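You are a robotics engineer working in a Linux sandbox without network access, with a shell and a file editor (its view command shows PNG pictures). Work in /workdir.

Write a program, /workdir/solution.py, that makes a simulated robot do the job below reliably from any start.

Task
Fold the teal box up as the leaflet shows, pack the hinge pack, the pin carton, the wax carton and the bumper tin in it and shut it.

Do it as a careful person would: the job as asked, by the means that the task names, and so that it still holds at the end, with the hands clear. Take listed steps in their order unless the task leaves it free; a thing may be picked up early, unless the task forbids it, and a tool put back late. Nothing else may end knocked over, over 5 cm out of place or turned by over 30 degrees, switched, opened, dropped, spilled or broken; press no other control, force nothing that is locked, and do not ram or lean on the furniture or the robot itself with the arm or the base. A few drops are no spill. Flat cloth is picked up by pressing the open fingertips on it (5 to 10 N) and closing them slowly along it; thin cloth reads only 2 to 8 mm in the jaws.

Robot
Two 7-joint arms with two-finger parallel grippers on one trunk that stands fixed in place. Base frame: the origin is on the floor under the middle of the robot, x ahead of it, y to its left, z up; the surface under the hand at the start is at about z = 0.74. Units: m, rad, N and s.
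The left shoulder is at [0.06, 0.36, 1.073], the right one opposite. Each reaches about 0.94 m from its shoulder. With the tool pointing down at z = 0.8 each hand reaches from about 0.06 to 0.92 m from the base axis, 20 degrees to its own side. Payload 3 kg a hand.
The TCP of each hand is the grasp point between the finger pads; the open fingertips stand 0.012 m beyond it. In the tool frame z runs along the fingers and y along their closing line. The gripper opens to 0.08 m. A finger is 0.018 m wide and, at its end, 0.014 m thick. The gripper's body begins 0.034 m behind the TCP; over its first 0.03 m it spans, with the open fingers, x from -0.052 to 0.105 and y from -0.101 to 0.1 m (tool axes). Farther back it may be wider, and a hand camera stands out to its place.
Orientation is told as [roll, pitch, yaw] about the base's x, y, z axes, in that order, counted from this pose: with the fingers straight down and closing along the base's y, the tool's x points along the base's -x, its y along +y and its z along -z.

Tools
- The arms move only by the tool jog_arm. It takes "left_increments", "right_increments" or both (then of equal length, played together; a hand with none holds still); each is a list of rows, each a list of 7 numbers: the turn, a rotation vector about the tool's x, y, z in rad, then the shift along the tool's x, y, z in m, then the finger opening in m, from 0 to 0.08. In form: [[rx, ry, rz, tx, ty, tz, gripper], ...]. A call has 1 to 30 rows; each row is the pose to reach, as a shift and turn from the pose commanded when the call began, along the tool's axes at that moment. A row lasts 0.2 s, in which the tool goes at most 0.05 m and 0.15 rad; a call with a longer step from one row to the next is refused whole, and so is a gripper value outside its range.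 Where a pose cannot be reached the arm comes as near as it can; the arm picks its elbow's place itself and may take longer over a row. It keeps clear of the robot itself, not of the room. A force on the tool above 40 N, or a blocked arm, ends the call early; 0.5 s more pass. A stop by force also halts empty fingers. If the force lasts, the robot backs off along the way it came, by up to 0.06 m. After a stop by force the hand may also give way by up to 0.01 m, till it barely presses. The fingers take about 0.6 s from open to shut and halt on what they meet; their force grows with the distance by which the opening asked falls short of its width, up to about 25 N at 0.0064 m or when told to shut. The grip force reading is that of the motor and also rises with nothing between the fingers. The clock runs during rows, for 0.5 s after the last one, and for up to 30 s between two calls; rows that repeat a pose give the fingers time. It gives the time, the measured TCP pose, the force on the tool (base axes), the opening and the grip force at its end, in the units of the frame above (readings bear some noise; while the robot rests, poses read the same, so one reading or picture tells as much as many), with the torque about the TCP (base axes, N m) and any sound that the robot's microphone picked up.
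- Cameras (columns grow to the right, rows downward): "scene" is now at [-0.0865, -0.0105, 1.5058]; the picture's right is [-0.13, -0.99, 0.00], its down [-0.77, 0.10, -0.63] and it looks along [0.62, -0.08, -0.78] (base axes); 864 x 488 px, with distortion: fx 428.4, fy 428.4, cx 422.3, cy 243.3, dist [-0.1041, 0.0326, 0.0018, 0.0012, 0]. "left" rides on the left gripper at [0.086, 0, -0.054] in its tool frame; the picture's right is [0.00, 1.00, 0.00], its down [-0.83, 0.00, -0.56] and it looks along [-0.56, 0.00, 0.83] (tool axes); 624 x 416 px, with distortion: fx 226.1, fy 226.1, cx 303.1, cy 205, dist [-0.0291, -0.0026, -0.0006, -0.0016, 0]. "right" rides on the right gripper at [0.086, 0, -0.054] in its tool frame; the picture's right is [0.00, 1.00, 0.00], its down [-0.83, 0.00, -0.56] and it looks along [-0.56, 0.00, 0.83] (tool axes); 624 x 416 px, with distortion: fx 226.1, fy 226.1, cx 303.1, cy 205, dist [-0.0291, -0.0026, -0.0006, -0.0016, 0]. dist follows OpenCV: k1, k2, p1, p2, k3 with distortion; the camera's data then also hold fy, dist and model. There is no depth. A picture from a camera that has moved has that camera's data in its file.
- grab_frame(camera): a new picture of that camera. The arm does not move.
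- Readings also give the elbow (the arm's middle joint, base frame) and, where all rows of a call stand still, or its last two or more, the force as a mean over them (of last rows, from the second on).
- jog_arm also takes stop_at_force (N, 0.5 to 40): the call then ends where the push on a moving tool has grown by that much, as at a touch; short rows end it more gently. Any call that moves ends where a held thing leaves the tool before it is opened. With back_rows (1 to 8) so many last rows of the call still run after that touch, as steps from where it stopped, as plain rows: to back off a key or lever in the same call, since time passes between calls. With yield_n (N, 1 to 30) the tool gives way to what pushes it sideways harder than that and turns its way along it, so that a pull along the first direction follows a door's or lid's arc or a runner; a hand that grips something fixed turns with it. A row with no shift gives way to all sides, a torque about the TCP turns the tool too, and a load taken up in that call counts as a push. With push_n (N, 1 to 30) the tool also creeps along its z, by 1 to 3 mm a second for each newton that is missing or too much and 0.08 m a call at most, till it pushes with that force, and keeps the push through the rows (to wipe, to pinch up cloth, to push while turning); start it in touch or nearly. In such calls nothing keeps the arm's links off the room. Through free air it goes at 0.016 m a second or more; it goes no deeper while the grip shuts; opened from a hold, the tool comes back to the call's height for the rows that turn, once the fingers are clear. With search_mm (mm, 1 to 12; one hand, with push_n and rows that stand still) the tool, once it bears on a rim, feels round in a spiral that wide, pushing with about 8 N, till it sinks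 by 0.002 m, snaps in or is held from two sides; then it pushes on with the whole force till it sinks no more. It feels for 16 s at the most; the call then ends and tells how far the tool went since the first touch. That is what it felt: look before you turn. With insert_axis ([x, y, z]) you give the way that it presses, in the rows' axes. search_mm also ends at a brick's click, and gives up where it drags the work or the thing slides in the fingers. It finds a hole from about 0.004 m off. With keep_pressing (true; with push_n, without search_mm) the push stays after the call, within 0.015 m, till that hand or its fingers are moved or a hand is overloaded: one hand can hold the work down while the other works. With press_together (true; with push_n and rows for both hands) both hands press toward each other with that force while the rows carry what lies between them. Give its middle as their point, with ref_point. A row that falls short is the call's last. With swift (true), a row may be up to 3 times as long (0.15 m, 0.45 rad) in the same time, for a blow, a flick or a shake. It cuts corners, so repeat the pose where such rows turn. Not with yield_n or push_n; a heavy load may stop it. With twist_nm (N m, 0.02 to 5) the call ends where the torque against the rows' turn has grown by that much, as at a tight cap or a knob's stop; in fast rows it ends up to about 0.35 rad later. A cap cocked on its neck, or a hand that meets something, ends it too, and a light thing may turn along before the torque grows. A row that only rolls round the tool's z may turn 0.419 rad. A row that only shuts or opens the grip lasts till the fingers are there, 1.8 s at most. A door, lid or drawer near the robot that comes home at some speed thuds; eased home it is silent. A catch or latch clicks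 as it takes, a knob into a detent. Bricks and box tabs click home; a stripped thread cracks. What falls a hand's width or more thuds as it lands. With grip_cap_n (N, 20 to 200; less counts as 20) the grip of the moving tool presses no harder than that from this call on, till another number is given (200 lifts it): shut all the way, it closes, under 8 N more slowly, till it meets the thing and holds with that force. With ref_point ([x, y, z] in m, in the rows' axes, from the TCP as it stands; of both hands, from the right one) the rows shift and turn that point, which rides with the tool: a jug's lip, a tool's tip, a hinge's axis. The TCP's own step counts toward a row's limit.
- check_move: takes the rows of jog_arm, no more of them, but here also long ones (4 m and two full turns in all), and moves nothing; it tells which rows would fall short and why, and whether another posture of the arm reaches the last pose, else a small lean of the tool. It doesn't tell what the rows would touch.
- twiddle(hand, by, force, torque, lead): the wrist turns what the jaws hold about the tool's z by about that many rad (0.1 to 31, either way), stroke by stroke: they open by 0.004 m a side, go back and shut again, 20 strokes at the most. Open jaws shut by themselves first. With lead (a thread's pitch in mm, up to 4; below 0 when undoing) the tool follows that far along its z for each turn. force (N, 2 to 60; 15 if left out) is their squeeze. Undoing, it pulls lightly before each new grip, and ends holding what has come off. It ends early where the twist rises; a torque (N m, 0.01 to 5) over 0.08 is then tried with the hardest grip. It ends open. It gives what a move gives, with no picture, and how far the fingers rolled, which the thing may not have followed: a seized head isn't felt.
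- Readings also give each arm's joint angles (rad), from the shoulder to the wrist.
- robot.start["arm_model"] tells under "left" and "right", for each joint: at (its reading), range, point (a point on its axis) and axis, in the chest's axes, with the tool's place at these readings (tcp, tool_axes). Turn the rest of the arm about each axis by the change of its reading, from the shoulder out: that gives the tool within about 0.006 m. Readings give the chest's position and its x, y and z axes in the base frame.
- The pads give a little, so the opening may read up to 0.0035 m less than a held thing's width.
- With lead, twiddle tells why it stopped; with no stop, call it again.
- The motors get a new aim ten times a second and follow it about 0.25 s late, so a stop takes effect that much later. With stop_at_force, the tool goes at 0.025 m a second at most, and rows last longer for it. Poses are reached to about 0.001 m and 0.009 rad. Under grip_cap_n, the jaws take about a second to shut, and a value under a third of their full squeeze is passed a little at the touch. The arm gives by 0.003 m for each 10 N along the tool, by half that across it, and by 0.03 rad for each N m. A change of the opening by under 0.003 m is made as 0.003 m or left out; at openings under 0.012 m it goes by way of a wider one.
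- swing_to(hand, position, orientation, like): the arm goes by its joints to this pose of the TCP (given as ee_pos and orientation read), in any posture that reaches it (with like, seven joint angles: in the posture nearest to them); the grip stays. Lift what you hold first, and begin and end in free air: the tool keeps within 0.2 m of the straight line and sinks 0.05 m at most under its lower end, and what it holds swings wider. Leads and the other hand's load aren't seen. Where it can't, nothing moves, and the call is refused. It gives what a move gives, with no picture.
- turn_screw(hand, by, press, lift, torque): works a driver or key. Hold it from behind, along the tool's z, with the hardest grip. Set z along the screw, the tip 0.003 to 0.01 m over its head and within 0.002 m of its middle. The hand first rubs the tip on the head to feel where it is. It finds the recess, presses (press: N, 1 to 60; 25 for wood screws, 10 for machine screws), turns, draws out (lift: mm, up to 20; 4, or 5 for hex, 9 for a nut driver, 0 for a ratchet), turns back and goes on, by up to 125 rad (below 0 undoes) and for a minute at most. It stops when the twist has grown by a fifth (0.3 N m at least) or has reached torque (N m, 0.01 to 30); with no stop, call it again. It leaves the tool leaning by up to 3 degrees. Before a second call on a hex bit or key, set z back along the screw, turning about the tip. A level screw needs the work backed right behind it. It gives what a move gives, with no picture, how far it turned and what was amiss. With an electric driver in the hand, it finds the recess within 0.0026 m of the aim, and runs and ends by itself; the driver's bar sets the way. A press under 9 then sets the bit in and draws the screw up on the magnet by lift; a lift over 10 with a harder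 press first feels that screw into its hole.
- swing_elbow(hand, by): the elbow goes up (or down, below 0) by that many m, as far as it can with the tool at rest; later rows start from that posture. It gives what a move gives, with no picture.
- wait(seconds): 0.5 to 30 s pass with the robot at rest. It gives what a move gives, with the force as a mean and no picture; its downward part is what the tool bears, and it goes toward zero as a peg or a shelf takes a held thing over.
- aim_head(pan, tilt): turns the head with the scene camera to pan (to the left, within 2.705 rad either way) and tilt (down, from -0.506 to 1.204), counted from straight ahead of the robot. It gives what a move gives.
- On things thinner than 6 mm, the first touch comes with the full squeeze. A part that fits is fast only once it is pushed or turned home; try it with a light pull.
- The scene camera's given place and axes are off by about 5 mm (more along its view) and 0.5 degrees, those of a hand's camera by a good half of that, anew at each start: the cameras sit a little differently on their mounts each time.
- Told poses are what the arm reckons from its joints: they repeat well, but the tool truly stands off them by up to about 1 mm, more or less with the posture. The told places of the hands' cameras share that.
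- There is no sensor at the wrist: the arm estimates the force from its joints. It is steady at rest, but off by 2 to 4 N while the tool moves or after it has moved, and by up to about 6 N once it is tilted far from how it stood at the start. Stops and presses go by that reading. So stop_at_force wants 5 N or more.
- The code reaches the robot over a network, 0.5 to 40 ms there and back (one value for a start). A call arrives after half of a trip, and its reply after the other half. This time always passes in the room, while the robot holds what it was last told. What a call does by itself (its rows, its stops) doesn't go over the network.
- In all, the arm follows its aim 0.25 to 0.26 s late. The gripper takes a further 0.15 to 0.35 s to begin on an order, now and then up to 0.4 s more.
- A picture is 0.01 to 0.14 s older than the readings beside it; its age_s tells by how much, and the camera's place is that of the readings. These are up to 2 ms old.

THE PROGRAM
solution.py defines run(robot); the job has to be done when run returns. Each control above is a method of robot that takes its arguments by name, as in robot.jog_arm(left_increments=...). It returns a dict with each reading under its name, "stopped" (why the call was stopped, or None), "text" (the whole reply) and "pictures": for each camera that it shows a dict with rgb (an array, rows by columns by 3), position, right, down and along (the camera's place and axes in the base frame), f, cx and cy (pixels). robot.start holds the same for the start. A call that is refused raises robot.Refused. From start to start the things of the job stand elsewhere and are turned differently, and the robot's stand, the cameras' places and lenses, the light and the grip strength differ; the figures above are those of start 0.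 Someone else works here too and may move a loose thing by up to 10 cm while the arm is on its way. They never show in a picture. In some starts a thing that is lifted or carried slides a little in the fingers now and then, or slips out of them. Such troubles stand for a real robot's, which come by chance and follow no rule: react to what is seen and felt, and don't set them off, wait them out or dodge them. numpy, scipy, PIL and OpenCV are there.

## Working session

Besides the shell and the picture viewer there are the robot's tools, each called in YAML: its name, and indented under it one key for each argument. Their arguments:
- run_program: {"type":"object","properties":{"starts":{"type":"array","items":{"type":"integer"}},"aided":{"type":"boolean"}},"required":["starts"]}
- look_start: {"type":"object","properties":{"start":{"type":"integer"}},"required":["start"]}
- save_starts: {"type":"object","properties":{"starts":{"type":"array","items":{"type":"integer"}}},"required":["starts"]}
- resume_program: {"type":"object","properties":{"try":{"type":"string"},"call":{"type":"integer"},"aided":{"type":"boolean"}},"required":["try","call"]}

Start 0 reads:
clock: 0.0
left_ee_pos: [0.6313, 0.1621, 0.9907]
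left_orientation: [0.0, 0.0, 0.0]
left_force: [0.0, 0.0, 0.0]
left_ft_torque: [0.0, 0.0, 0.0]
left_grip_width: 0.08
left_finger_force: 0.1
left_joint angles: [0.258, 0.251, 0.079, 1.953, -0.024, 0.937, 0.351]
left_elbow: [0.2111, 0.313, 1.359]
right_ee_pos: [0.6076, -0.2973, 1.0281]
right_orientation: [0.0, 0.0, 0.0]
right_force: [0.0, 0.0, 0.0]
right_ft_torque: [0.0, 0.0, 0.0]
right_grip_width: 0.08
right_finger_force: 0.1
right_joint angles: [0.098, 0.054, 0.017, 2.115, -0.002, 0.97, 0.115]
right_elbow: [0.159, -0.349, 1.3839]
chest position: [0.0001, -0.0001, 1.073]
chest axes: [[1.0, 0.0, 0.0], [0.0, 1.0, 0.0], [0.0, 0.0, 1.0]]
head pan, tilt: [-0.134, 0.892]
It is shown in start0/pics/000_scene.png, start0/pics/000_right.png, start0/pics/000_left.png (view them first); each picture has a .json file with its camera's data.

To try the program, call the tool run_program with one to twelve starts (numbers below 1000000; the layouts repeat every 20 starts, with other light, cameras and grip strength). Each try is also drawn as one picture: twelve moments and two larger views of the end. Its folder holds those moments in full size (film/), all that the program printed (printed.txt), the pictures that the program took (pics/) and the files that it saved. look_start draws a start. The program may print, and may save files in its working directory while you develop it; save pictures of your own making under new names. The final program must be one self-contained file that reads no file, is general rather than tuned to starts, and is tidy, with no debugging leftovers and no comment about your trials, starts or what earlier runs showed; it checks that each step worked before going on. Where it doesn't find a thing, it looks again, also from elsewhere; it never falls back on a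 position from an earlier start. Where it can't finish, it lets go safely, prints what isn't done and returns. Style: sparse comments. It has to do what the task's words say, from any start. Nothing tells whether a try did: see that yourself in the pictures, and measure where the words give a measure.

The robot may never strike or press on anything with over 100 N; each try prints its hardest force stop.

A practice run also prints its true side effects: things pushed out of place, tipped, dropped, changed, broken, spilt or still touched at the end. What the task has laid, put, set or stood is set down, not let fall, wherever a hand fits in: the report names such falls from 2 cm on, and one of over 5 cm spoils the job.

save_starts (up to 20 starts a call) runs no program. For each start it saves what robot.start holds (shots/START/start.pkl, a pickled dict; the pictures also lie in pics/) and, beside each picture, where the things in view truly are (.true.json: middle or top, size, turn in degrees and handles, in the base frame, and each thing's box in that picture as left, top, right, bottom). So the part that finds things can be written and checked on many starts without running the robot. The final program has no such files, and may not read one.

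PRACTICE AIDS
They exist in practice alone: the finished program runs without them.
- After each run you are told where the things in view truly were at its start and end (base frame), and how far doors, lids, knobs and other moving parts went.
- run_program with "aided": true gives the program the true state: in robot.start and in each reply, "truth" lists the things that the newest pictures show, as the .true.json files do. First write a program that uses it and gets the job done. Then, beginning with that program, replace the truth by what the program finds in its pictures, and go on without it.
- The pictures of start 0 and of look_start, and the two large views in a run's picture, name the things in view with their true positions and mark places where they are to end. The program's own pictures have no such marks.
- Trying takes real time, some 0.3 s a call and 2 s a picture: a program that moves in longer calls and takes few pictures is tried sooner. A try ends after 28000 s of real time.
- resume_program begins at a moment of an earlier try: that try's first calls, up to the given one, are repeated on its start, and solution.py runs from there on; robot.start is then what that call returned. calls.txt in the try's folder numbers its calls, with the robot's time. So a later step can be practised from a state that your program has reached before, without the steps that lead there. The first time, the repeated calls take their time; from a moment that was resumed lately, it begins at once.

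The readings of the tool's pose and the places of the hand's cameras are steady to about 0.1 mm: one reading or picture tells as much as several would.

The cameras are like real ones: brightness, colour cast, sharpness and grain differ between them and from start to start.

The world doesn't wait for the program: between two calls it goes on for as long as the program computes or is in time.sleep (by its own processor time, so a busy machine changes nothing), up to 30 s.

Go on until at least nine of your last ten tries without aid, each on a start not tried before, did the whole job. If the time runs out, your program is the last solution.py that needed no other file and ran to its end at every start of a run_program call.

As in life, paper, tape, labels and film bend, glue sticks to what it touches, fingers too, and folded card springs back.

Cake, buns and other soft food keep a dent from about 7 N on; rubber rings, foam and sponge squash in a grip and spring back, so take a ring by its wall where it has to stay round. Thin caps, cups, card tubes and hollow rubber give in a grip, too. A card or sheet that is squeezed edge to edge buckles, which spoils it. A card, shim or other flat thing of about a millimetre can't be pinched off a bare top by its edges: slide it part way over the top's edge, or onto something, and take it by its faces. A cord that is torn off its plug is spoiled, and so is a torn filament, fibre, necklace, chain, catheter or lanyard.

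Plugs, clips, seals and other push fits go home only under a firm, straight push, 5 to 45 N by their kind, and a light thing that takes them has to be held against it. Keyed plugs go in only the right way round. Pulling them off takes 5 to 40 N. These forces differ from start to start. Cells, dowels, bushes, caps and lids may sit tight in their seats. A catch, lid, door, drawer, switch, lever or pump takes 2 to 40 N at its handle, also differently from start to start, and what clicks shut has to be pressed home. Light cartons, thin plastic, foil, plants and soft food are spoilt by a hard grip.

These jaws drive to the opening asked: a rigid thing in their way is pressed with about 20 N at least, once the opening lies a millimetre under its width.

```bash
cd /workdir; ls -laR . | head -50; nproc; free -g; python3 -c "import cv2, numpy, scipy; print(cv2.__version__, numpy.__version__, scipy.__version__)"; cat start0/pics/*.json
```

```text
.:
total 16
drwxr-xr-x  4 agent agent 4096 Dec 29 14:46 .
drwxr-xr-x 22 root  root  4096 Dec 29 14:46 ..
drwxr-xr-x  2 agent agent 4096 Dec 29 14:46 pics
drwxr-xr-x  3 agent agent 4096 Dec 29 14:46 start0

./pics:
total 8
drwxr-xr-x 2 agent agent 4096 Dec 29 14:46 .
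drwxr-xr-x 4 agent agent 4096 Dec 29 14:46 ..

./start0:
total 12
drwxr-xr-x 3 agent agent 4096 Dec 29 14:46 .
drwxr-xr-x 4 agent agent 4096 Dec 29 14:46 ..
drwxr-xr-x 2 agent agent 4096 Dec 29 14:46 pics

./start0/pics:
total 1268
drwxr-xr-x 2 agent agent   4096 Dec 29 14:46 .
drwxr-xr-x 3 agent agent   4096 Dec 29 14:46 ..
-rw-r--r-- 1 agent agent    274 Jan  1  1970 000_left.json
-rw-r--r-- 1 agent agent 363051 Jan  1  1970 000_left.png
-rw-r--r-- 1 agent agent    276 Jan  1  1970 000_right.json
-rw-r--r-- 1 agent agent 323857 Jan  1  1970 000_right.png
-rw-r--r-- 1 agent agent    278 Jan  1  1970 000_scene.json
-rw-r--r-- 1 agent agent 583257 Jan  1  1970 000_scene.png
2
               total        used        free      shared  buff/cache   available
Mem:               3           0           3           0           0           3
Swap:              0           0           0
4.12.0 2.3.5 1.16.1
{"position": [0.5458, 0.162, 1.0449], "right": [-0.0016, 1.0, 0.0005], "down": [0.8271, 0.001, 0.5621], "along": [0.5621, 0.0013, -0.8271], "f": 226.1, "cx": 303.1, "cy": 205.0, "fy": 226.1, "dist": [-0.0291, -0.0026, -0.0006, -0.0016, 0], "model": "radial", "age_s": 0.039}{"position": [0.5216, -0.2971, 1.0829], "right": [-0.0014, 1.0, 0.0003], "down": [0.8271, 0.0009, 0.5622], "along": [0.5622, 0.001, -0.8271], "f": 226.1, "cx": 303.1, "cy": 205.0, "fy": 226.1, "dist": [-0.0291, -0.0026, -0.0006, -0.0016, 0], "model": "radial", "age_s": 0.032}{"position": [-0.0865, -0.0105, 1.5058], "right": [-0.1345, -0.9909, 0.0], "down": [-0.7714, 0.1047, -0.6277], "along": [0.622, -0.0844, -0.7785], "f": 428.4, "cx": 422.3, "cy": 243.3, "fy": 428.4, "dist": [-0.1041, 0.0326, 0.0018, 0.0012, 0], "model": "radial", "age_s": 0.034}
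```

View /workdir/start0/pics/000_scene.png

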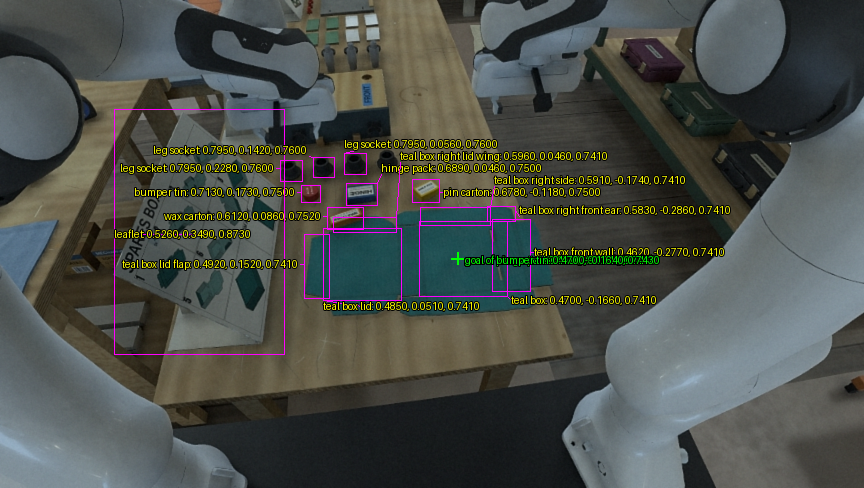

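View /workdir/start0/pics/000_right.png

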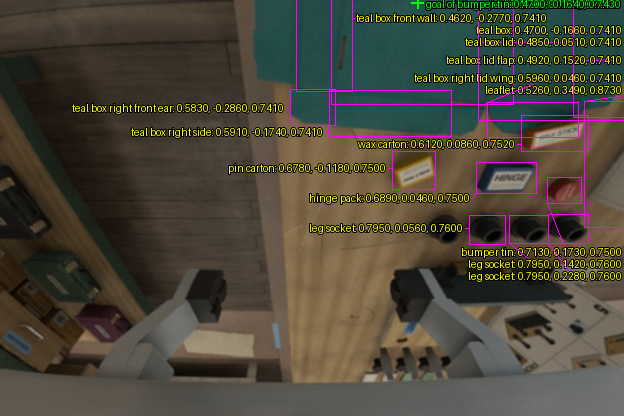

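View /workdir/start0/pics/000_left.png

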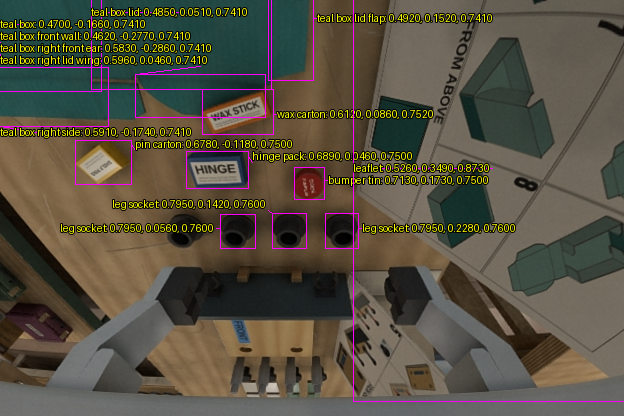

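save_starts:
  starts: [0,1,2,3,4,5,6,7,8,9,10,11,12,13,14,15,16,17,18,19]

```text
shots/0: start.pkl, pics/000_scene.true.json, pics/000_right.true.json, pics/000_left.true.json
shots/1: start.pkl, pics/000_scene.true.json, pics/000_right.true.json, pics/000_left.true.json
shots/2: start.pkl, pics/000_scene.true.json, pics/000_right.true.json, pics/000_left.true.json
shots/3: start.pkl, pics/000_scene.true.json, pics/000_right.true.json, pics/000_left.true.json
shots/4: start.pkl, pics/000_scene.true.json, pics/000_right.true.json, pics/000_left.true.json
shots/5: start.pkl, pics/000_scene.true.json, pics/000_right.true.json, pics/000_left.true.json
shots/6: start.pkl, pics/000_scene.true.json, pics/000_right.true.json, pics/000_left.true.json
shots/7: start.pkl, pics/000_scene.true.json, pics/000_right.true.json, pics/000_left.true.json
shots/8: start.pkl, pics/000_scene.true.json, pics/000_right.true.json, pics/000_left.true.json
shots/9: start.pkl, pics/000_scene.true.json, pics/000_right.true.json, pics/000_left.true.json
shots/10: start.pkl, pics/000_scene.true.json, pics/000_right.true.json, pics/000_left.true.json
shots/11: start.pkl, pics/000_scene.true.json, pics/000_right.true.json, pics/000_left.true.json
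shots/12: start.pkl, pics/000_scene.true.json, pics/000_right.true.json, pics/000_left.true.json
shots/13: start.pkl, pics/000_scene.true.json, pics/000_right.true.json, pics/000_left.true.json
shots/14: start.pkl, pics/000_scene.true.json, pics/000_right.true.json, pics/000_left.true.json
shots/15: start.pkl, pics/000_scene.true.json, pics/000_right.true.json, pics/000_left.true.json
shots/16: start.pkl, pics/000_scene.true.json, pics/000_right.true.json, pics/000_left.true.json
shots/17: start.pkl, pics/000_scene.true.json, pics/000_right.true.json, pics/000_left.true.json
shots/18: start.pkl, pics/000_scene.true.json, pics/000_right.true.json, pics/000_left.true.json
shots/19: start.pkl, pics/000_scene.true.json, pics/000_right.true.json, pics/000_left.true.json
```

```bash
cd /workdir; ls shots/0 shots/0/pics; cat shots/0/pics/000_scene.true.json; echo; python3 -c "
import pickle
d=pickle.load(open('shots/0/start.pkl','rb'))
for k,v in d.items():
    if k=='pictures':
        for c,p in v.items(): print(c,{a:(b if a!='rgb' else b.shape) for a,b in p.items()})
    else: print(k,':',v)
"
```

```text
shots/0:
pics
start.pkl

shots/0/pics:
000_left.json
000_left.png
000_left.true.json
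000_right.json
000_right.png
000_right.true.json
000_scene.json
000_scene.png
000_scene.true.json
{"time_s": 0.0, "things": [{"name": "teal box", "centre": [0.47, -0.166, 0.741], "size": [0.193, 0.173, 0.003], "yaw": -4.0, "tilt": 0, "foot_top_z": [0.74, 0.743], "box": [419, 221, 507, 296]}, {"name": "hinge pack", "centre": [0.689, 0.046, 0.75], "size": [0.072, 0.046, 0.021], "yaw": 92.0, "tilt": 0, "foot_top_z": [0.74, 0.761], "box": [346, 183, 377, 205]}, {"name": "teal box inside", "top": [0.47, -0.164, 0.743], "size": [0.166, 0.136], "yaw": -4.0}, {"name": "pin carton", "centre": [0.678, -0.118, 0.75], "size": [0.056, 0.038, 0.02], "yaw": -62.0, "tilt": 0, "foot_top_z": [0.74, 0.76], "box": [412, 179, 439, 202]}, {"name": "wax carton", "centre": [0.612, 0.086, 0.752], "size": [0.078, 0.028, 0.018], "yaw": 106.0, "tilt": 0, "foot_top_z": [0.743, 0.761], "box": [327, 207, 363, 229]}, {"name": "bumper tin", "centre": [0.713, 0.173, 0.75], "size": [0.044, 0.044, 0.02], "yaw": 8.0, "tilt": 0, "foot_top_z": [0.74, 0.76], "box": [301, 185, 320, 202]}, {"name": "leaflet", "centre": [0.526, 0.349, 0.873], "size": [0.42, 0.193, 0.265], "yaw": -2.0, "tilt": 0, "foot_top_z": [0.74, 1.005], "box": [114, 109, 284, 354]}, {"name": "teal box right lid wing", "centre": [0.596, 0.046, 0.741], "handles": [[0.611, 0.057, 0.741]], "moves": "turns", "axis": [-0.07, -1.0, 0.0], "pivot": [0.577, 0.045, 0.741], "now": -0.0, "shut_open": [90.0, 0.0], "box": [333, 217, 396, 232]}, {"name": "teal box lid flap", "centre": [0.492, 0.152, 0.741], "handles": [[0.493, 0.165, 0.741]], "moves": "turns", "axis": [1.0, -0.07, 0.0], "pivot": [0.491, 0.132, 0.741], "now": 0.0, "shut_open": [90.0, 0.0], "box": [304, 234, 329, 298]}, {"name": "leg socket", "centre": [0.795, 0.142, 0.76], "size": [0.056, 0.056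, 0.041], "yaw": 0.0, "tilt": 0, "foot_top_z": [0.74, 0.781], "box": [313, 157, 334, 177]}, {"name": "teal box right front ear", "centre": [0.583, -0.286, 0.741], "handles": [[0.577, -0.309, 0.741]], "moves": "turns", "axis": [-1.0, 0.07, 0.0], "pivot": [0.586, -0.257, 0.741], "now": 0.0, "shut_open": [90.0, 0.0], "box": [487, 206, 515, 221]}, {"name": "leg socket", "centre": [0.795, 0.228, 0.76], "size": [0.056, 0.056, 0.041], "yaw": 0.0, "tilt": 0, "foot_top_z": [0.74, 0.781], "box": [280, 160, 302, 181]}, {"name": "leg socket", "centre": [0.795, 0.056, 0.76], "size": [0.056, 0.056, 0.041], "yaw": 0.0, "tilt": 0, "foot_top_z": [0.74, 0.781], "box": [344, 153, 366, 174]}, {"name": "teal box lid", "centre": [0.485, 0.051, 0.741], "moves": "turns", "axis": [1.0, -0.07, 0.0], "pivot": [0.479, -0.031, 0.741], "now": 0.0, "shut_open": [90.0, 0.0], "box": [323, 228, 401, 300]}, {"name": "teal box right side", "centre": [0.591, -0.174, 0.741], "moves": "turns", "axis": [-0.07, -1.0, 0.0], "pivot": [0.566, -0.173, 0.741], "now": 0.0, "shut_open": [90.0, 0.0], "box": [420, 207, 490, 225]}, {"name": "teal box front wall", "centre": [0.462, -0.277, 0.741], "moves": "turns", "axis": [-1.0, 0.07, 0.0], "pivot": [0.464, -0.252, 0.741], "now": -0.0, "shut_open": [90.0, 0.0], "box": [492, 219, 530, 291]}]}
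stopped : None
text : clock: 0.0
left_ee_pos: [0.6313, 0.1621, 0.9907]
left_orientation: [0.0, 0.0, 0.0]
left_force: [0.0, 0.0, 0.0]
left_ft_torque: [0.0, 0.0, 0.0]
left_grip_width: 0.08
left_finger_force: 0.1
left_joint angles: [0.258, 0.251, 0.079, 1.953, -0.024, 0.937, 0.351]
left_elbow: [0.2111, 0.313, 1.359]
right_ee_pos: [0.6076, -0.2973, 1.0281]
right_orientation: [0.0, 0.0, 0.0]
right_force: [0.0, 0.0, 0.0]
right_ft_torque: [0.0, 0.0, 0.0]
right_grip_width: 0.08
right_finger_force: 0.1
right_joint angles: [0.098, 0.054, 0.017, 2.115, -0.002, 0.97, 0.115]
right_elbow: [0.159, -0.349, 1.3839]
chest position: [0.0001, -0.0001, 1.073]
chest axes: [[1.0, 0.0, 0.0], [0.0, 1.0, 0.0], [0.0, 0.0, 1.0]]
head pan, tilt: [-0.134, 0.892]
clock : 0.0
left_ee_pos : [0.6313, 0.1621, 0.9907]
left_orientation : [0.0, 0.0, 0.0]
left_force : [0.0, 0.0, 0.0]
left_ft_torque : [0.0, 0.0, 0.0]
left_grip_width : 0.08
left_finger_force : 0.1
left_joint angles : [0.258, 0.251, 0.079, 1.953, -0.024, 0.937, 0.351]
left_elbow : [0.2111, 0.313, 1.359]
right_ee_pos : [0.6076, -0.2973, 1.0281]
right_orientation : [0.0, 0.0, 0.0]
right_force : [0.0, 0.0, 0.0]
right_ft_torque : [0.0, 0.0, 0.0]
right_grip_width : 0.08
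right_finger_force : 0.1
right_joint angles : [0.098, 0.054, 0.017, 2.115, -0.002, 0.97, 0.115]
right_elbow : [0.159, -0.349, 1.3839]
chest position : [0.0001, -0.0001, 1.073]
chest axes : [[1.0, 0.0, 0.0], [0.0, 1.0, 0.0], [0.0, 0.0, 1.0]]
head pan, tilt : [-0.134, 0.892]
scene {'position': array([-0.0865, -0.0105,  1.5058]), 'right': array([-0.1345, -0.9909,  0.    ]), 'down': array([-0.7714,  0.1047, -0.6277]), 'along': array([ 0.622 , -0.0844, -0.7785]), 'f': 428.4, 'cx': 422.3, 'cy': 243.3, 'fy': 428.4, 'dist': array([-0.1041,  0.0326,  0.0018,  0.0012,  0.    ]), 'model': 'radial', 'age_s': 0.034, 'rgb': (488, 864, 3)}
right {'position': array([ 0.5216, -0.2971,  1.0829]), 'right': array([-1.4e-03,  1.0e+00,  3.0e-04]), 'down': array([0.8271, 0.0009, 0.5622]), 'along': array([ 0.5622,  0.001 , -0.8271]), 'f': 226.1, 'cx': 303.1, 'cy': 205.0, 'fy': 226.1, 'dist': array([-0.0291, -0.0026, -0.0006, -0.0016,  0.    ]), 'model': 'radial', 'age_s': 0.032, 'rgb': (416, 624, 3)}
left {'position': array([0.5458, 0.162 , 1.0449]), 'right': array([-1.6e-03,  1.0e+00,  5.0e-04]), 'down': array([0.8271, 0.001 , 0.5621]), 'along': array([ 0.5621,  0.0013, -0.8271]), 'f': 226.1, 'cx': 303.1, 'cy': 205.0, 'fy': 226.1, 'dist': array([-0.0291, -0.0026, -0.0006, -0.0016,  0.    ]), 'model': 'radial', 'age_s': 0.039, 'rgb': (416, 624, 3)}
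arm_model : {'left': {'at': [0.25901, 0.25168, 0.07854, 1.95355, -0.02426, 0.93689, 0.35029], 'range': [[-2.86234, 2.86234], [-1.72788, 1.72788], [-2.86234, 2.86234], [0.10472, 3.03687], [-2.86234, 2.86234], [-0.57596, 3.12414], [-3.64774, 2.07694]], 'point': [[0.06, 0.36, 0.0], [0.06, 0.36, 0.0], [0.1361, 0.3398, 0.306], [0.2114, 0.3132, 0.2856], [0.5487, 0.1923, 0.1247], [0.5487, 0.1923, 0.1247], [0.6314, 0.1622, 0.0178]], 'axis': [[0.0, 0.0, -1.0], [0.2562, 0.9666, 0.0], [-0.2407, 0.0638, -0.9685], [0.3289, 0.9442, -0.0196], [-0.7572, 0.2761, 0.5919], [0.3425, 0.9395, 0.0], [-0.0003, 0.0001, 1.0]], 'slides': [False, False, False, False, False, False, False], 'tcp': [0.6315, 0.1622, -0.0822], 'tool_axes': [[-1.0, -0.0007, -0.0003], [-0.0007, 1.0, -0.0001], [0.0003, -0.0001, -1.0]]}, 'right': {'at': [0.09809, 0.0548, 0.01658, 2.11621, -0.0014, 0.97023, 0.11519], 'range': [[-2.86234, 2.86234], [-1.72788, 1.72788], [-2.86234, 2.86234], [0.10472, 3.03687], [-2.86234, 2.86234], [-0.57596, 3.12414], [-3.64774, 2.07694]], 'point': [[0.06, -0.36, 0.0], [0.06, -0.36, 0.0], [0.0772, -0.3583, 0.3155], [0.1591, -0.3489, 0.311], [0.5201, -0.3072, 0.1622], [0.5201, -0.3072, 0.1622], [0.6076, -0.297, 0.0552]], 'axis': [[0.0, 0.0, 1.0], [-0.0979, 0.9952, 0.0], [0.0545, 0.0054, 0.9985], [-0.1144, 0.9934, 0.0009], [0.8197, 0.0949, -0.5648], [-0.1151, 0.9934, -0.0002], [0.0003, -0.0001, -1.0]], 'slides': [False, False, False, False, False, False, False], 'tcp': [0.6076, -0.2971, -0.0448], 'tool_axes': [[-1.0, -0.0002, -0.0003], [-0.0002, 1.0, -0.0001], [0.0003, -0.0001, -1.0]]}}
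```

View /workdir/shots/0/pics/000_scene.png

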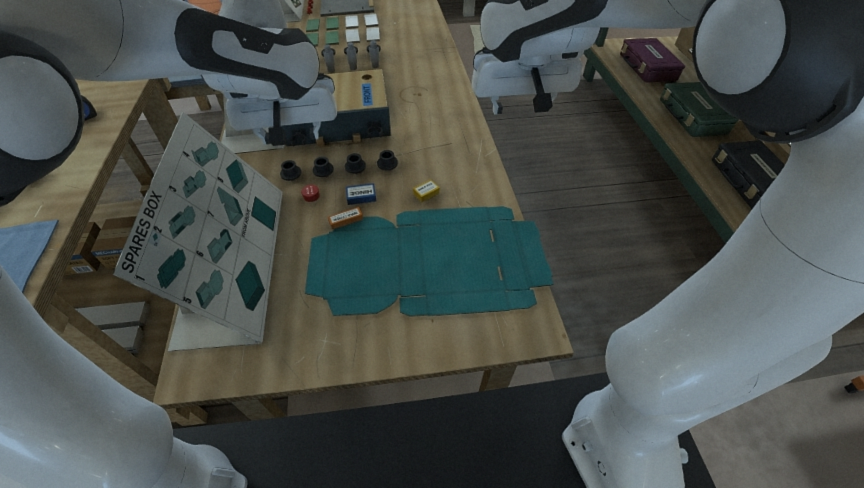

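```bash
cd /workdir; python3 -c "
from PIL import Image, ImageDraw
for part in range(2):
    W=Image.new('RGB',(560*3,340*4))
    for i in range(10):
        s=part*10+i
        im=Image.open(f'shots/{s}/pics/000_scene.png').crop((100,70,760,430)).resize((560,305))
        ImageDraw.Draw(im).text((5,5),str(s),fill=(255,255,0))
        W.paste(im,((i%3)*560,(i//3)*310))
    W.save(f'/tmp/all{part}.png')
"
python3 -c "
import json,pickle
for s in range(20):
    T={}
    for c in ['scene','left','right']:
        for t in json.load(open(f'shots/{s}/pics/000_{c}.true.json'))['things']:
            T.setdefault(t['name'],t)
    d=pickle.load(open(f'shots/{s}/start.pkl','rb'))
    print('---',s,d['left_ee_pos'],d['right_ee_pos'],d['left_orientation'],d['chest position'],d['head pan, tilt'])
    for n in ['teal box','teal box inside','hinge pack','pin carton','wax carton','bumper tin','leaflet']:
        t=T.get(n)
        if t: print('  ',n,t.get('centre',t.get('top')),t['size'],t['yaw'],t.get('tilt'),t.get('foot_top_z'))
    print('   ',[n for n in T if n not in ['teal box','teal box inside','hinge pack','pin carton','wax carton','bumper tin','leaflet']])
"
```

```text
--- 0 [0.6313, 0.1621, 0.9907] [0.6076, -0.2973, 1.0281] [0.0, 0.0, 0.0] [0.0001, -0.0001, 1.073] [-0.134, 0.892]
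   teal box [0.47, -0.166, 0.741] [0.193, 0.173, 0.003] -4.0 0 [0.74, 0.743]
   teal box inside [0.47, -0.164, 0.743] [0.166, 0.136] -4.0 None None
   hinge pack [0.689, 0.046, 0.75] [0.072, 0.046, 0.021] 92.0 0 [0.74, 0.761]
   pin carton [0.678, -0.118, 0.75] [0.056, 0.038, 0.02] -62.0 0 [0.74, 0.76]
   wax carton [0.612, 0.086, 0.752] [0.078, 0.028, 0.018] 106.0 0 [0.743, 0.761]
   bumper tin [0.713, 0.173, 0.75] [0.044, 0.044, 0.02] 8.0 0 [0.74, 0.76]
   leaflet [0.526, 0.349, 0.873] [0.42, 0.193, 0.265] -2.0 0 [0.74, 1.005]
    ['teal box right lid wing', 'teal box lid flap', 'leg socket', 'teal box right front ear', 'teal box lid', 'teal box right side', 'teal box front wall']
--- 1 [0.5975, 0.1191, 1.0229] [0.5258, -0.3295, 1.0246] [0.002, 0.0, -0.002] [0.0001, -0.0001, 1.0731] [-0.037, 0.873]
   teal box [0.491, -0.201, 0.742] [0.193, 0.173, 0.003] -7.0 0 [0.74, 0.743]
   teal box inside [0.491, -0.2, 0.743] [0.166, 0.136] -7.0 None None
   hinge pack [0.667, -0.131, 0.752] [0.072, 0.046, 0.021] 110.0 3 [0.74, 0.765]
   pin carton [0.75, 0.003, 0.75] [0.056, 0.038, 0.02] -84.0 0 [0.74, 0.76]
   wax carton [0.777, 0.098, 0.749] [0.078, 0.028, 0.018] 106.0 0 [0.74, 0.758]
   bumper tin [0.653, -0.019, 0.752] [0.044, 0.044, 0.02] 99.0 7 [0.739, 0.766]
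   leaflet [0.511, 0.352, 0.873] [0.42, 0.193, 0.265] -3.0 0 [0.74, 1.005]
    ['teal box front wall', 'teal box wall top', 'teal box lid flap', 'teal box inner wall', 'teal box right front ear', 'teal box right lid wing', 'teal box lid', 'teal box right side', 'teal box left front ear']
--- 2 [0.5414, 0.1503, 0.9789] [0.6099, -0.3206, 1.0575] [-0.002, 0.0, 0.003] [-0.0001, 0.0001, 1.073] [-0.141, 0.867]
   teal box [0.515, -0.149, 0.742] [0.193, 0.173, 0.003] -34.0 0 [0.74, 0.743]
   teal box inside [0.516, -0.147, 0.743] [0.166, 0.136] -34.0 None None
   hinge pack [0.75, -0.004, 0.753] [0.072, 0.046, 0.021] 51.0 0 [0.743, 0.764]
   pin carton [0.7, -0.116, 0.753] [0.056, 0.038, 0.02] -9.0 0 [0.743, 0.763]
   wax carton [0.638, 0.136, 0.752] [0.078, 0.028, 0.018] 163.0 0 [0.743, 0.761]
   bumper tin [0.739, 0.179, 0.75] [0.044, 0.044, 0.02] 10.0 0 [0.74, 0.76]
   leaflet [0.54, 0.344, 0.873] [0.42, 0.193, 0.265] 0.0 0 [0.74, 1.005]
    ['teal box left lid wing', 'teal box lid', 'teal box lid flap', 'teal box left back ear', 'teal box back wall', 'teal box right front ear', 'teal box right side', 'teal box right lid wing', 'teal box left side']
--- 3 [0.6109, 0.2418, 1.0004] [0.5675, -0.2227, 1.0613] [0.0, 0.0, 0.0] [-0.0002, 0.0, 1.0729] [0.087, 0.881]
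   teal box [0.513, -0.103, 0.741] [0.193, 0.173, 0.003] 38.0 0 [0.74, 0.743]
   teal box inside [0.512, -0.101, 0.743] [0.166, 0.136] 38.0 None None
   hinge pack [0.773, -0.098, 0.75] [0.072, 0.046, 0.021] 98.0 0 [0.74, 0.761]
   pin carton [0.712, 0.062, 0.75] [0.056, 0.038, 0.02] 71.0 0 [0.74, 0.76]
   wax carton [0.694, 0.184, 0.749] [0.078, 0.028, 0.018] 63.0 0 [0.74, 0.758]
   bumper tin [0.787, 0.007, 0.75] [0.044, 0.044, 0.02] -86.0 0 [0.74, 0.76]
   leaflet [0.616, 0.354, 0.873] [0.42, 0.193, 0.265] 0.0 0 [0.74, 1.005]
    ['teal box right lid wing', 'teal box wall top', 'teal box front wall', 'teal box inner wall', 'teal box right back ear', 'teal box left front ear', 'teal box right front ear', 'teal box left side', 'teal box right side']
--- 4 [0.4306, 0.5572, 1.0701] [0.5531, -0.3987, 0.9862] [0.0, 0.0, 0.002] [0.0, 0.0, 1.0729] [-0.272, 0.86]
   teal box [0.506, -0.316, 0.742] [0.193, 0.173, 0.003] -13.0 0 [0.74, 0.743]
   teal box inside [0.506, -0.314, 0.743] [0.166, 0.136] -13.0 None None
   hinge pack [0.612, -0.137, 0.753] [0.072, 0.046, 0.021] 154.0 0 [0.743, 0.764]
   pin carton [0.709, -0.141, 0.752] [0.056, 0.038, 0.02] 125.0 3 [0.74, 0.763]
   wax carton [0.709, 0.007, 0.749] [0.078, 0.028, 0.018] 167.0 0 [0.74, 0.758]
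   bumper tin [0.667, 0.09, 0.75] [0.044, 0.044, 0.02] -23.0 0 [0.74, 0.76]
    ['shop rag', 'teal box right front ear', 'teal box front wall', 'teal box right side', 'teal box wall top', 'teal box inner wall', 'teal box right back ear', 'teal box left front ear', 'teal box back wall', 'teal box left side']
--- 5 [0.5426, 0.1786, 0.9795] [0.4474, -0.2971, 1.0785] [0.0, 0.0, 0.002] [-0.0002, 0.0001, 1.0729] [-0.291, 0.946]
   teal box [0.389, -0.187, 0.741] [0.193, 0.173, 0.003] -8.0 0 [0.74, 0.743]
   teal box inside [0.39, -0.185, 0.743] [0.166, 0.136] -8.0 None None
   hinge pack [0.623, -0.119, 0.75] [0.072, 0.046, 0.021] -13.0 0 [0.74, 0.761]
   pin carton [0.68, 0.118, 0.75] [0.056, 0.038, 0.02] -75.0 0 [0.74, 0.76]
   wax carton [0.604, -0.031, 0.749] [0.078, 0.028, 0.018] -86.0 0 [0.74, 0.758]
   bumper tin [0.713, -0.069, 0.75] [0.044, 0.044, 0.02] -57.0 0 [0.74, 0.76]
   leaflet [0.467, 0.308, 0.873] [0.42, 0.193, 0.265] 2.0 0 [0.74, 1.005]
    ['teal box lid flap', 'teal box right lid wing', 'teal box lid', 'leg socket', 'teal box right front ear', 'teal box front wall', 'teal box wall top', 'teal box inner wall']
--- 6 [0.5151, 0.176, 1.0481] [0.5716, -0.2869, 0.9778] [0.0, 0.0, 0.0] [0.0001, -0.0, 1.073] [0.03, 0.897]
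   teal box [0.47, -0.131, 0.741] [0.193, 0.173, 0.003] -33.0 0 [0.74, 0.743]
   teal box inside [0.47, -0.129, 0.743] [0.166, 0.136] -33.0 None None
   hinge pack [0.715, -0.188, 0.75] [0.072, 0.046, 0.021] 134.0 0 [0.74, 0.761]
   pin carton [0.785, -0.05, 0.75] [0.056, 0.038, 0.02] -152.0 0 [0.74, 0.76]
   wax carton [0.713, 0.023, 0.752] [0.078, 0.028, 0.018] -177.0 0 [0.743, 0.761]
   bumper tin [0.762, 0.148, 0.75] [0.044, 0.044, 0.02] -102.0 0 [0.74, 0.76]
   leaflet [0.567, 0.299, 0.873] [0.42, 0.193, 0.265] -1.0 0 [0.74, 1.005]
    ['teal box right front ear', 'teal box right side', 'teal box front wall', 'teal box wall top', 'teal box right back ear', 'teal box inner wall', 'teal box left lid wing', 'teal box lid flap', 'teal box lid']
--- 7 [0.5935, 0.2119, 1.0582] [0.4556, -0.2377, 0.9823] [0.0, 0.0, 0.0] [-0.0001, -0.0, 1.0731] [-0.187, 0.85]
   teal box [0.534, -0.147, 0.741] [0.193, 0.173, 0.003] 35.0 0 [0.74, 0.743]
   teal box inside [0.533, -0.146, 0.743] [0.166, 0.136] 35.0 None None
   hinge pack [0.788, -0.14, 0.75] [0.072, 0.046, 0.021] 114.0 0 [0.74, 0.761]
   pin carton [0.761, 0.092, 0.75] [0.056, 0.038, 0.02] 79.0 0 [0.74, 0.76]
   wax carton [0.726, -0.046, 0.749] [0.078, 0.028, 0.018] 139.0 0 [0.74, 0.758]
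   bumper tin [0.605, 0.125, 0.75] [0.044, 0.044, 0.02] 99.0 0 [0.74, 0.76]
   leaflet [0.561, 0.3, 0.873] [0.42, 0.193, 0.265] 2.0 0 [0.74, 1.005]
    ['teal box left side', 'teal box left front ear', 'teal box left back ear', 'teal box front wall', 'teal box wall top', 'teal box inner wall', 'teal box back wall', 'teal box right side', 'teal box left lid wing']
--- 8 [0.6099, 0.2467, 1.0248] [0.5626, -0.2011, 1.0558] [0.0, -0.002, 0.0] [-0.0001, -0.0001, 1.0729] [0.14, 0.923]
   teal box [0.49, -0.053, 0.741] [0.193, 0.173, 0.003] 39.0 0 [0.74, 0.743]
   teal box inside [0.489, -0.051, 0.743] [0.166, 0.136] 39.0 None None
   hinge pack [0.744, 0.178, 0.75] [0.072, 0.046, 0.021] 111.0 0 [0.74, 0.761]
   pin carton [0.698, 0.022, 0.75] [0.056, 0.038, 0.02] 3.0 0 [0.74, 0.76]
   wax carton [0.606, 0.153, 0.749] [0.078, 0.028, 0.018] -40.0 0 [0.74, 0.758]
   bumper tin [0.762, -0.063, 0.75] [0.044, 0.044, 0.02] 142.0 0 [0.74, 0.76]
   leaflet [0.535, 0.349, 0.873] [0.42, 0.193, 0.265] -3.0 0 [0.74, 1.005]
    ['teal box inner wall', 'teal box wall top', 'teal box front wall', 'teal box right back ear', 'teal box left front ear', 'teal box right lid wing', 'teal box right front ear', 'leg socket', 'teal box right side']
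--- 9 [0.5673, 0.1003, 1.0782] [0.4152, -0.3433, 1.072] [0.0, 0.002, 0.0] [-0.0, -0.0, 1.073] [-0.377, 0.946]
   teal box [0.396, -0.238, 0.741] [0.193, 0.173, 0.003] -29.0 0 [0.74, 0.743]
   teal box inside [0.397, -0.236, 0.743] [0.166, 0.136] -29.0 None None
   hinge pack [0.643, -0.247, 0.75] [0.072, 0.046, 0.021] -147.0 0 [0.74, 0.761]
   pin carton [0.59, -0.11, 0.753] [0.056, 0.038, 0.02] 105.0 0 [0.743, 0.763]
   wax carton [0.689, -0.125, 0.749] [0.078, 0.028, 0.018] -175.0 0 [0.74, 0.758]
   bumper tin [0.723, 0.008, 0.75] [0.044, 0.044, 0.02] 169.0 0 [0.74, 0.76]
   leaflet [0.532, 0.242, 0.873] [0.42, 0.193, 0.265] -1.0 0 [0.74, 1.005]
    ['teal box right front ear', 'teal box front wall', 'teal box wall top', 'teal box lid flap', 'teal box right side', 'teal box inner wall', 'teal box lid', 'teal box left front ear', 'teal box left lid wing']
--- 10 [0.5135, 0.0715, 1.0107] [0.5166, -0.2932, 0.9867] [0.003, 0.0, 0.002] [0.0, 0.0, 1.0731] [-0.192, 0.932]
   teal box [0.368, -0.243, 0.741] [0.193, 0.173, 0.003] -7.0 0 [0.74, 0.743]
   teal box inside [0.368, -0.241, 0.743] [0.166, 0.136] -7.0 None None
   hinge pack [0.625, -0.039, 0.75] [0.072, 0.046, 0.021] -121.0 0 [0.74, 0.761]
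   pin carton [0.694, 0.056, 0.75] [0.056, 0.038, 0.02] 113.0 0 [0.74, 0.76]
   wax carton [0.655, -0.181, 0.749] [0.078, 0.028, 0.018] -129.0 0 [0.74, 0.758]
   bumper tin [0.585, 0.05, 0.75] [0.044, 0.044, 0.02] 8.0 0 [0.74, 0.76]
   leaflet [0.52, 0.239, 0.873] [0.42, 0.193, 0.265] -3.0 0 [0.74, 1.005]
    ['teal box right side', 'teal box right front ear', 'teal box right back ear', 'teal box lid flap', 'teal box right lid wing', 'teal box front wall', 'teal box wall top', 'teal box lid', 'teal box inner wall']
--- 11 [0.5755, 0.1584, 1.0783] [0.5256, -0.29, 1.0291] [0.0, 0.0, 0.002] [-0.0001, 0.0, 1.0728] [0.026, 0.922]
   teal box [0.433, -0.162, 0.742] [0.193, 0.173, 0.003] -25.0 0 [0.74, 0.743]
   teal box inside [0.434, -0.16, 0.743] [0.166, 0.136] -25.0 None None
   hinge pack [0.705, 0.048, 0.752] [0.072, 0.046, 0.021] 168.0 2 [0.74, 0.764]
   pin carton [0.675, -0.157, 0.75] [0.056, 0.038, 0.02] -92.0 0 [0.74, 0.76]
   wax carton [0.749, -0.045, 0.749] [0.078, 0.028, 0.018] 155.0 0 [0.74, 0.758]
   bumper tin [0.686, 0.143, 0.75] [0.044, 0.044, 0.02] 92.0 0 [0.74, 0.76]
   leaflet [0.545, 0.342, 0.873] [0.42, 0.193, 0.265] -5.0 0 [0.74, 1.005]
    ['teal box right front ear', 'teal box right side', 'teal box front wall', 'teal box wall top', 'teal box inner wall', 'teal box lid flap', 'teal box right back ear', 'teal box lid', 'teal box back wall']
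--- 12 [0.4087, 0.0392, 1.0652] [0.503, -0.3908, 1.0732] [0.002, 0.0, -0.001] [-0.0001, -0.0002, 1.0729] [-0.059, 0.913]
   teal box [0.426, -0.221, 0.741] [0.193, 0.173, 0.003] 2.0 0 [0.74, 0.743]
   teal box inside [0.426, -0.219, 0.743] [0.166, 0.136] 2.0 None None
   hinge pack [0.696, -0.067, 0.75] [0.072, 0.046, 0.021] -72.0 0 [0.74, 0.761]
   pin carton [0.709, -0.189, 0.75] [0.056, 0.038, 0.02] -78.0 0 [0.74, 0.76]
   wax carton [0.613, 0.015, 0.749] [0.078, 0.028, 0.018] -2.0 0 [0.74, 0.758]
   bumper tin [0.713, 0.059, 0.75] [0.044, 0.044, 0.02] 119.0 0 [0.74, 0.76]
   leaflet [0.518, 0.238, 0.873] [0.42, 0.193, 0.265] -4.0 0 [0.74, 1.005]
    ['teal box lid', 'teal box lid flap', 'teal box inner wall', 'teal box right front ear', 'teal box wall top', 'teal box left lid wing', 'teal box front wall', 'teal box right lid wing', 'teal box back wall']
--- 13 [0.529, 0.1454, 0.9776] [0.4864, -0.2625, 0.9785] [0.0, 0.0, 0.0] [0.0, 0.0, 1.0732] [-0.103, 0.925]
   teal box [0.367, -0.207, 0.741] [0.193, 0.173, 0.003] -4.0 0 [0.74, 0.743]
   teal box inside [0.368, -0.205, 0.743] [0.166, 0.136] -4.0 None None
   hinge pack [0.644, -0.137, 0.75] [0.072, 0.046, 0.021] -20.0 0 [0.74, 0.761]
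   pin carton [0.598, -0.003, 0.75] [0.056, 0.038, 0.02] -110.0 0 [0.74, 0.76]
   wax carton [0.708, 0.025, 0.749] [0.078, 0.028, 0.018] -142.0 0 [0.74, 0.758]
   bumper tin [0.682, 0.11, 0.75] [0.044, 0.044, 0.02] 156.0 0 [0.74, 0.76]
   leaflet [0.471, 0.261, 0.873] [0.42, 0.193, 0.265] -1.0 0 [0.74, 1.005]
    ['teal box right side', 'teal box right front ear', 'teal box front wall', 'teal box right lid wing', 'teal box lid flap', 'teal box wall top', 'teal box right back ear', 'teal box inner wall', 'teal box lid']
--- 14 [0.5184, 0.1236, 0.9843] [0.4521, -0.2901, 0.9977] [0.0, 0.0, 0.002] [0.0001, 0.0, 1.073] [0.024, 0.888]
   teal box [0.476, -0.144, 0.741] [0.193, 0.173, 0.003] -10.0 0 [0.74, 0.743]
   teal box inside [0.476, -0.143, 0.743] [0.166, 0.136] -10.0 None None
   hinge pack [0.761, -0.089, 0.75] [0.072, 0.046, 0.021] 29.0 0 [0.74, 0.761]
   pin carton [0.697, 0.023, 0.75] [0.056, 0.038, 0.02] 66.0 0 [0.74, 0.76]
   wax carton [0.759, 0.115, 0.749] [0.078, 0.028, 0.018] 177.0 0 [0.74, 0.758]
   bumper tin [0.791, -0.002, 0.75] [0.044, 0.044, 0.02] -93.0 0 [0.74, 0.76]
   leaflet [0.585, 0.354, 0.873] [0.42, 0.193, 0.265] 0.0 0 [0.74, 1.005]
    ['teal box lid flap', 'teal box lid', 'teal box wall top', 'teal box inner wall', 'teal box front wall', 'teal box left lid wing', 'teal box right lid wing', 'teal box right front ear', 'teal box left front ear']
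--- 15 [0.4088, 0.0337, 1.073] [0.5158, -0.4412, 1.0216] [0.0, 0.0, 0.0] [0.0001, 0.0, 1.0729] [-0.302, 0.873]
   teal box [0.45, -0.235, 0.741] [0.193, 0.173, 0.003] -25.0 0 [0.74, 0.743]
   teal box inside [0.45, -0.233, 0.743] [0.166, 0.136] -25.0 None None
   hinge pack [0.747, -0.236, 0.75] [0.072, 0.046, 0.021] 163.0 0 [0.74, 0.761]
   pin carton [0.626, -0.297, 0.75] [0.056, 0.038, 0.02] 97.0 0 [0.74, 0.76]
   wax carton [0.75, -0.068, 0.749] [0.078, 0.028, 0.018] 27.0 0 [0.74, 0.758]
   bumper tin [0.651, -0.136, 0.752] [0.044, 0.044, 0.02] 127.0 6 [0.74, 0.764]
   leaflet [0.511, 0.208, 0.873] [0.42, 0.193, 0.265] 1.0 0 [0.74, 1.005]
    ['teal box right front ear', 'teal box inner wall', 'teal box wall top', 'teal box front wall', 'teal box right side', 'teal box left lid wing', 'teal box left back ear', 'teal box lid', 'teal box lid flap']
--- 16 [0.6695, 0.1941, 1.067] [0.4989, -0.2238, 1.0782] [0.0, 0.0, 0.002] [-0.0001, 0.0, 1.0731] [-0.211, 0.902]
   teal box [0.456, -0.173, 0.741] [0.193, 0.173, 0.003] 21.0 0 [0.74, 0.743]
   teal box inside [0.456, -0.171, 0.743] [0.166, 0.136] 21.0 None None
   hinge pack [0.651, -0.007, 0.75] [0.072, 0.046, 0.021] -172.0 0 [0.74, 0.761]
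   pin carton [0.673, -0.088, 0.75] [0.056, 0.038, 0.02] 176.0 0 [0.74, 0.76]
   wax carton [0.758, 0.076, 0.749] [0.078, 0.028, 0.018] -149.0 0 [0.74, 0.758]
   bumper tin [0.639, 0.167, 0.75] [0.044, 0.044, 0.02] -67.0 0 [0.74, 0.76]
   leaflet [0.523, 0.349, 0.873] [0.42, 0.193, 0.265] 0.0 0 [0.74, 1.005]
    ['teal box front wall', 'teal box wall top', 'teal box inner wall', 'teal box right front ear', 'teal box right side', 'leg socket', 'teal box left front ear', 'teal box left side']
--- 17 [0.6286, 0.1128, 1.0532] [0.5266, -0.3934, 1.0384] [0.0, 0.0, 0.0] [0.0, -0.0, 1.073] [-0.122, 0.834]
   teal box [0.543, -0.227, 0.741] [0.193, 0.173, 0.003] 7.0 0 [0.74, 0.743]
   teal box inside [0.543, -0.226, 0.743] [0.166, 0.136] 7.0 None None
   hinge pack [0.707, -0.181, 0.752] [0.072, 0.046, 0.021] -69.0 3 [0.74, 0.764]
   pin carton [0.75, 0.038, 0.75] [0.056, 0.038, 0.02] 40.0 0 [0.74, 0.76]
   wax carton [0.75, -0.058, 0.749] [0.078, 0.028, 0.018] -147.0 0 [0.74, 0.758]
   bumper tin [0.63, 0.087, 0.752] [0.044, 0.044, 0.02] 137.0 4 [0.739, 0.764]
   leaflet [0.503, 0.255, 0.873] [0.42, 0.193, 0.265] -1.0 0 [0.74, 1.005]
    ['teal box inner wall', 'teal box wall top', 'teal box front wall', 'teal box left front ear', 'teal box right lid wing', 'teal box lid flap', 'teal box right front ear', 'teal box left side', 'teal box lid']
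--- 18 [0.5715, 0.2885, 1.0063] [0.4812, -0.2759, 1.0561] [0.0, 0.0, 0.0] [-0.0001, 0.0, 1.073] [-0.129, 0.864]
   teal box [0.494, -0.167, 0.742] [0.193, 0.173, 0.003] -3.0 0 [0.74, 0.743]
   teal box inside [0.494, -0.166, 0.743] [0.166, 0.136] -3.0 None None
   hinge pack [0.652, 0.009, 0.752] [0.072, 0.046, 0.021] -109.0 4 [0.74, 0.764]
   pin carton [0.708, 0.205, 0.75] [0.056, 0.038, 0.02] 62.0 0 [0.74, 0.76]
   wax carton [0.738, 0.091, 0.749] [0.078, 0.028, 0.018] -76.0 0 [0.74, 0.758]
   bumper tin [0.734, -0.052, 0.75] [0.044, 0.044, 0.02] -8.0 0 [0.74, 0.76]
   leaflet [0.546, 0.353, 0.873] [0.42, 0.193, 0.265] 0.0 0 [0.74, 1.005]
    ['teal box lid flap', 'teal box front wall', 'teal box wall top', 'teal box inner wall', 'teal box left front ear', 'teal box right front ear', 'teal box left side', 'teal box right side', 'teal box right lid wing']
--- 19 [0.5888, 0.18, 1.0141] [0.618, -0.2908, 1.0383] [-0.002, -0.002, 0.0] [-0.0001, -0.0001, 1.0732] [-0.075, 0.867]
   teal box [0.463, -0.129, 0.741] [0.193, 0.173, 0.003] 2.0 0 [0.74, 0.743]
   teal box inside [0.463, -0.127, 0.743] [0.166, 0.136] 2.0 None None
   hinge pack [0.762, -0.076, 0.75] [0.072, 0.046, 0.021] -93.0 0 [0.74, 0.761]
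   pin carton [0.67, 0.16, 0.75] [0.056, 0.038, 0.02] -141.0 0 [0.74, 0.76]
   wax carton [0.761, 0.145, 0.749] [0.078, 0.028, 0.018] -106.0 0 [0.74, 0.758]
   bumper tin [0.653, -0.069, 0.75] [0.044, 0.044, 0.02] -151.0 0 [0.74, 0.76]
   leaflet [0.504, 0.347, 0.873] [0.42, 0.193, 0.265] 2.0 0 [0.74, 1.005]
    ['teal box right lid wing', 'teal box right front ear', 'teal box lid flap', 'teal box lid', 'teal box inner wall', 'teal box wall top', 'teal box right back ear', 'teal box front wall', 'teal box right side']
```

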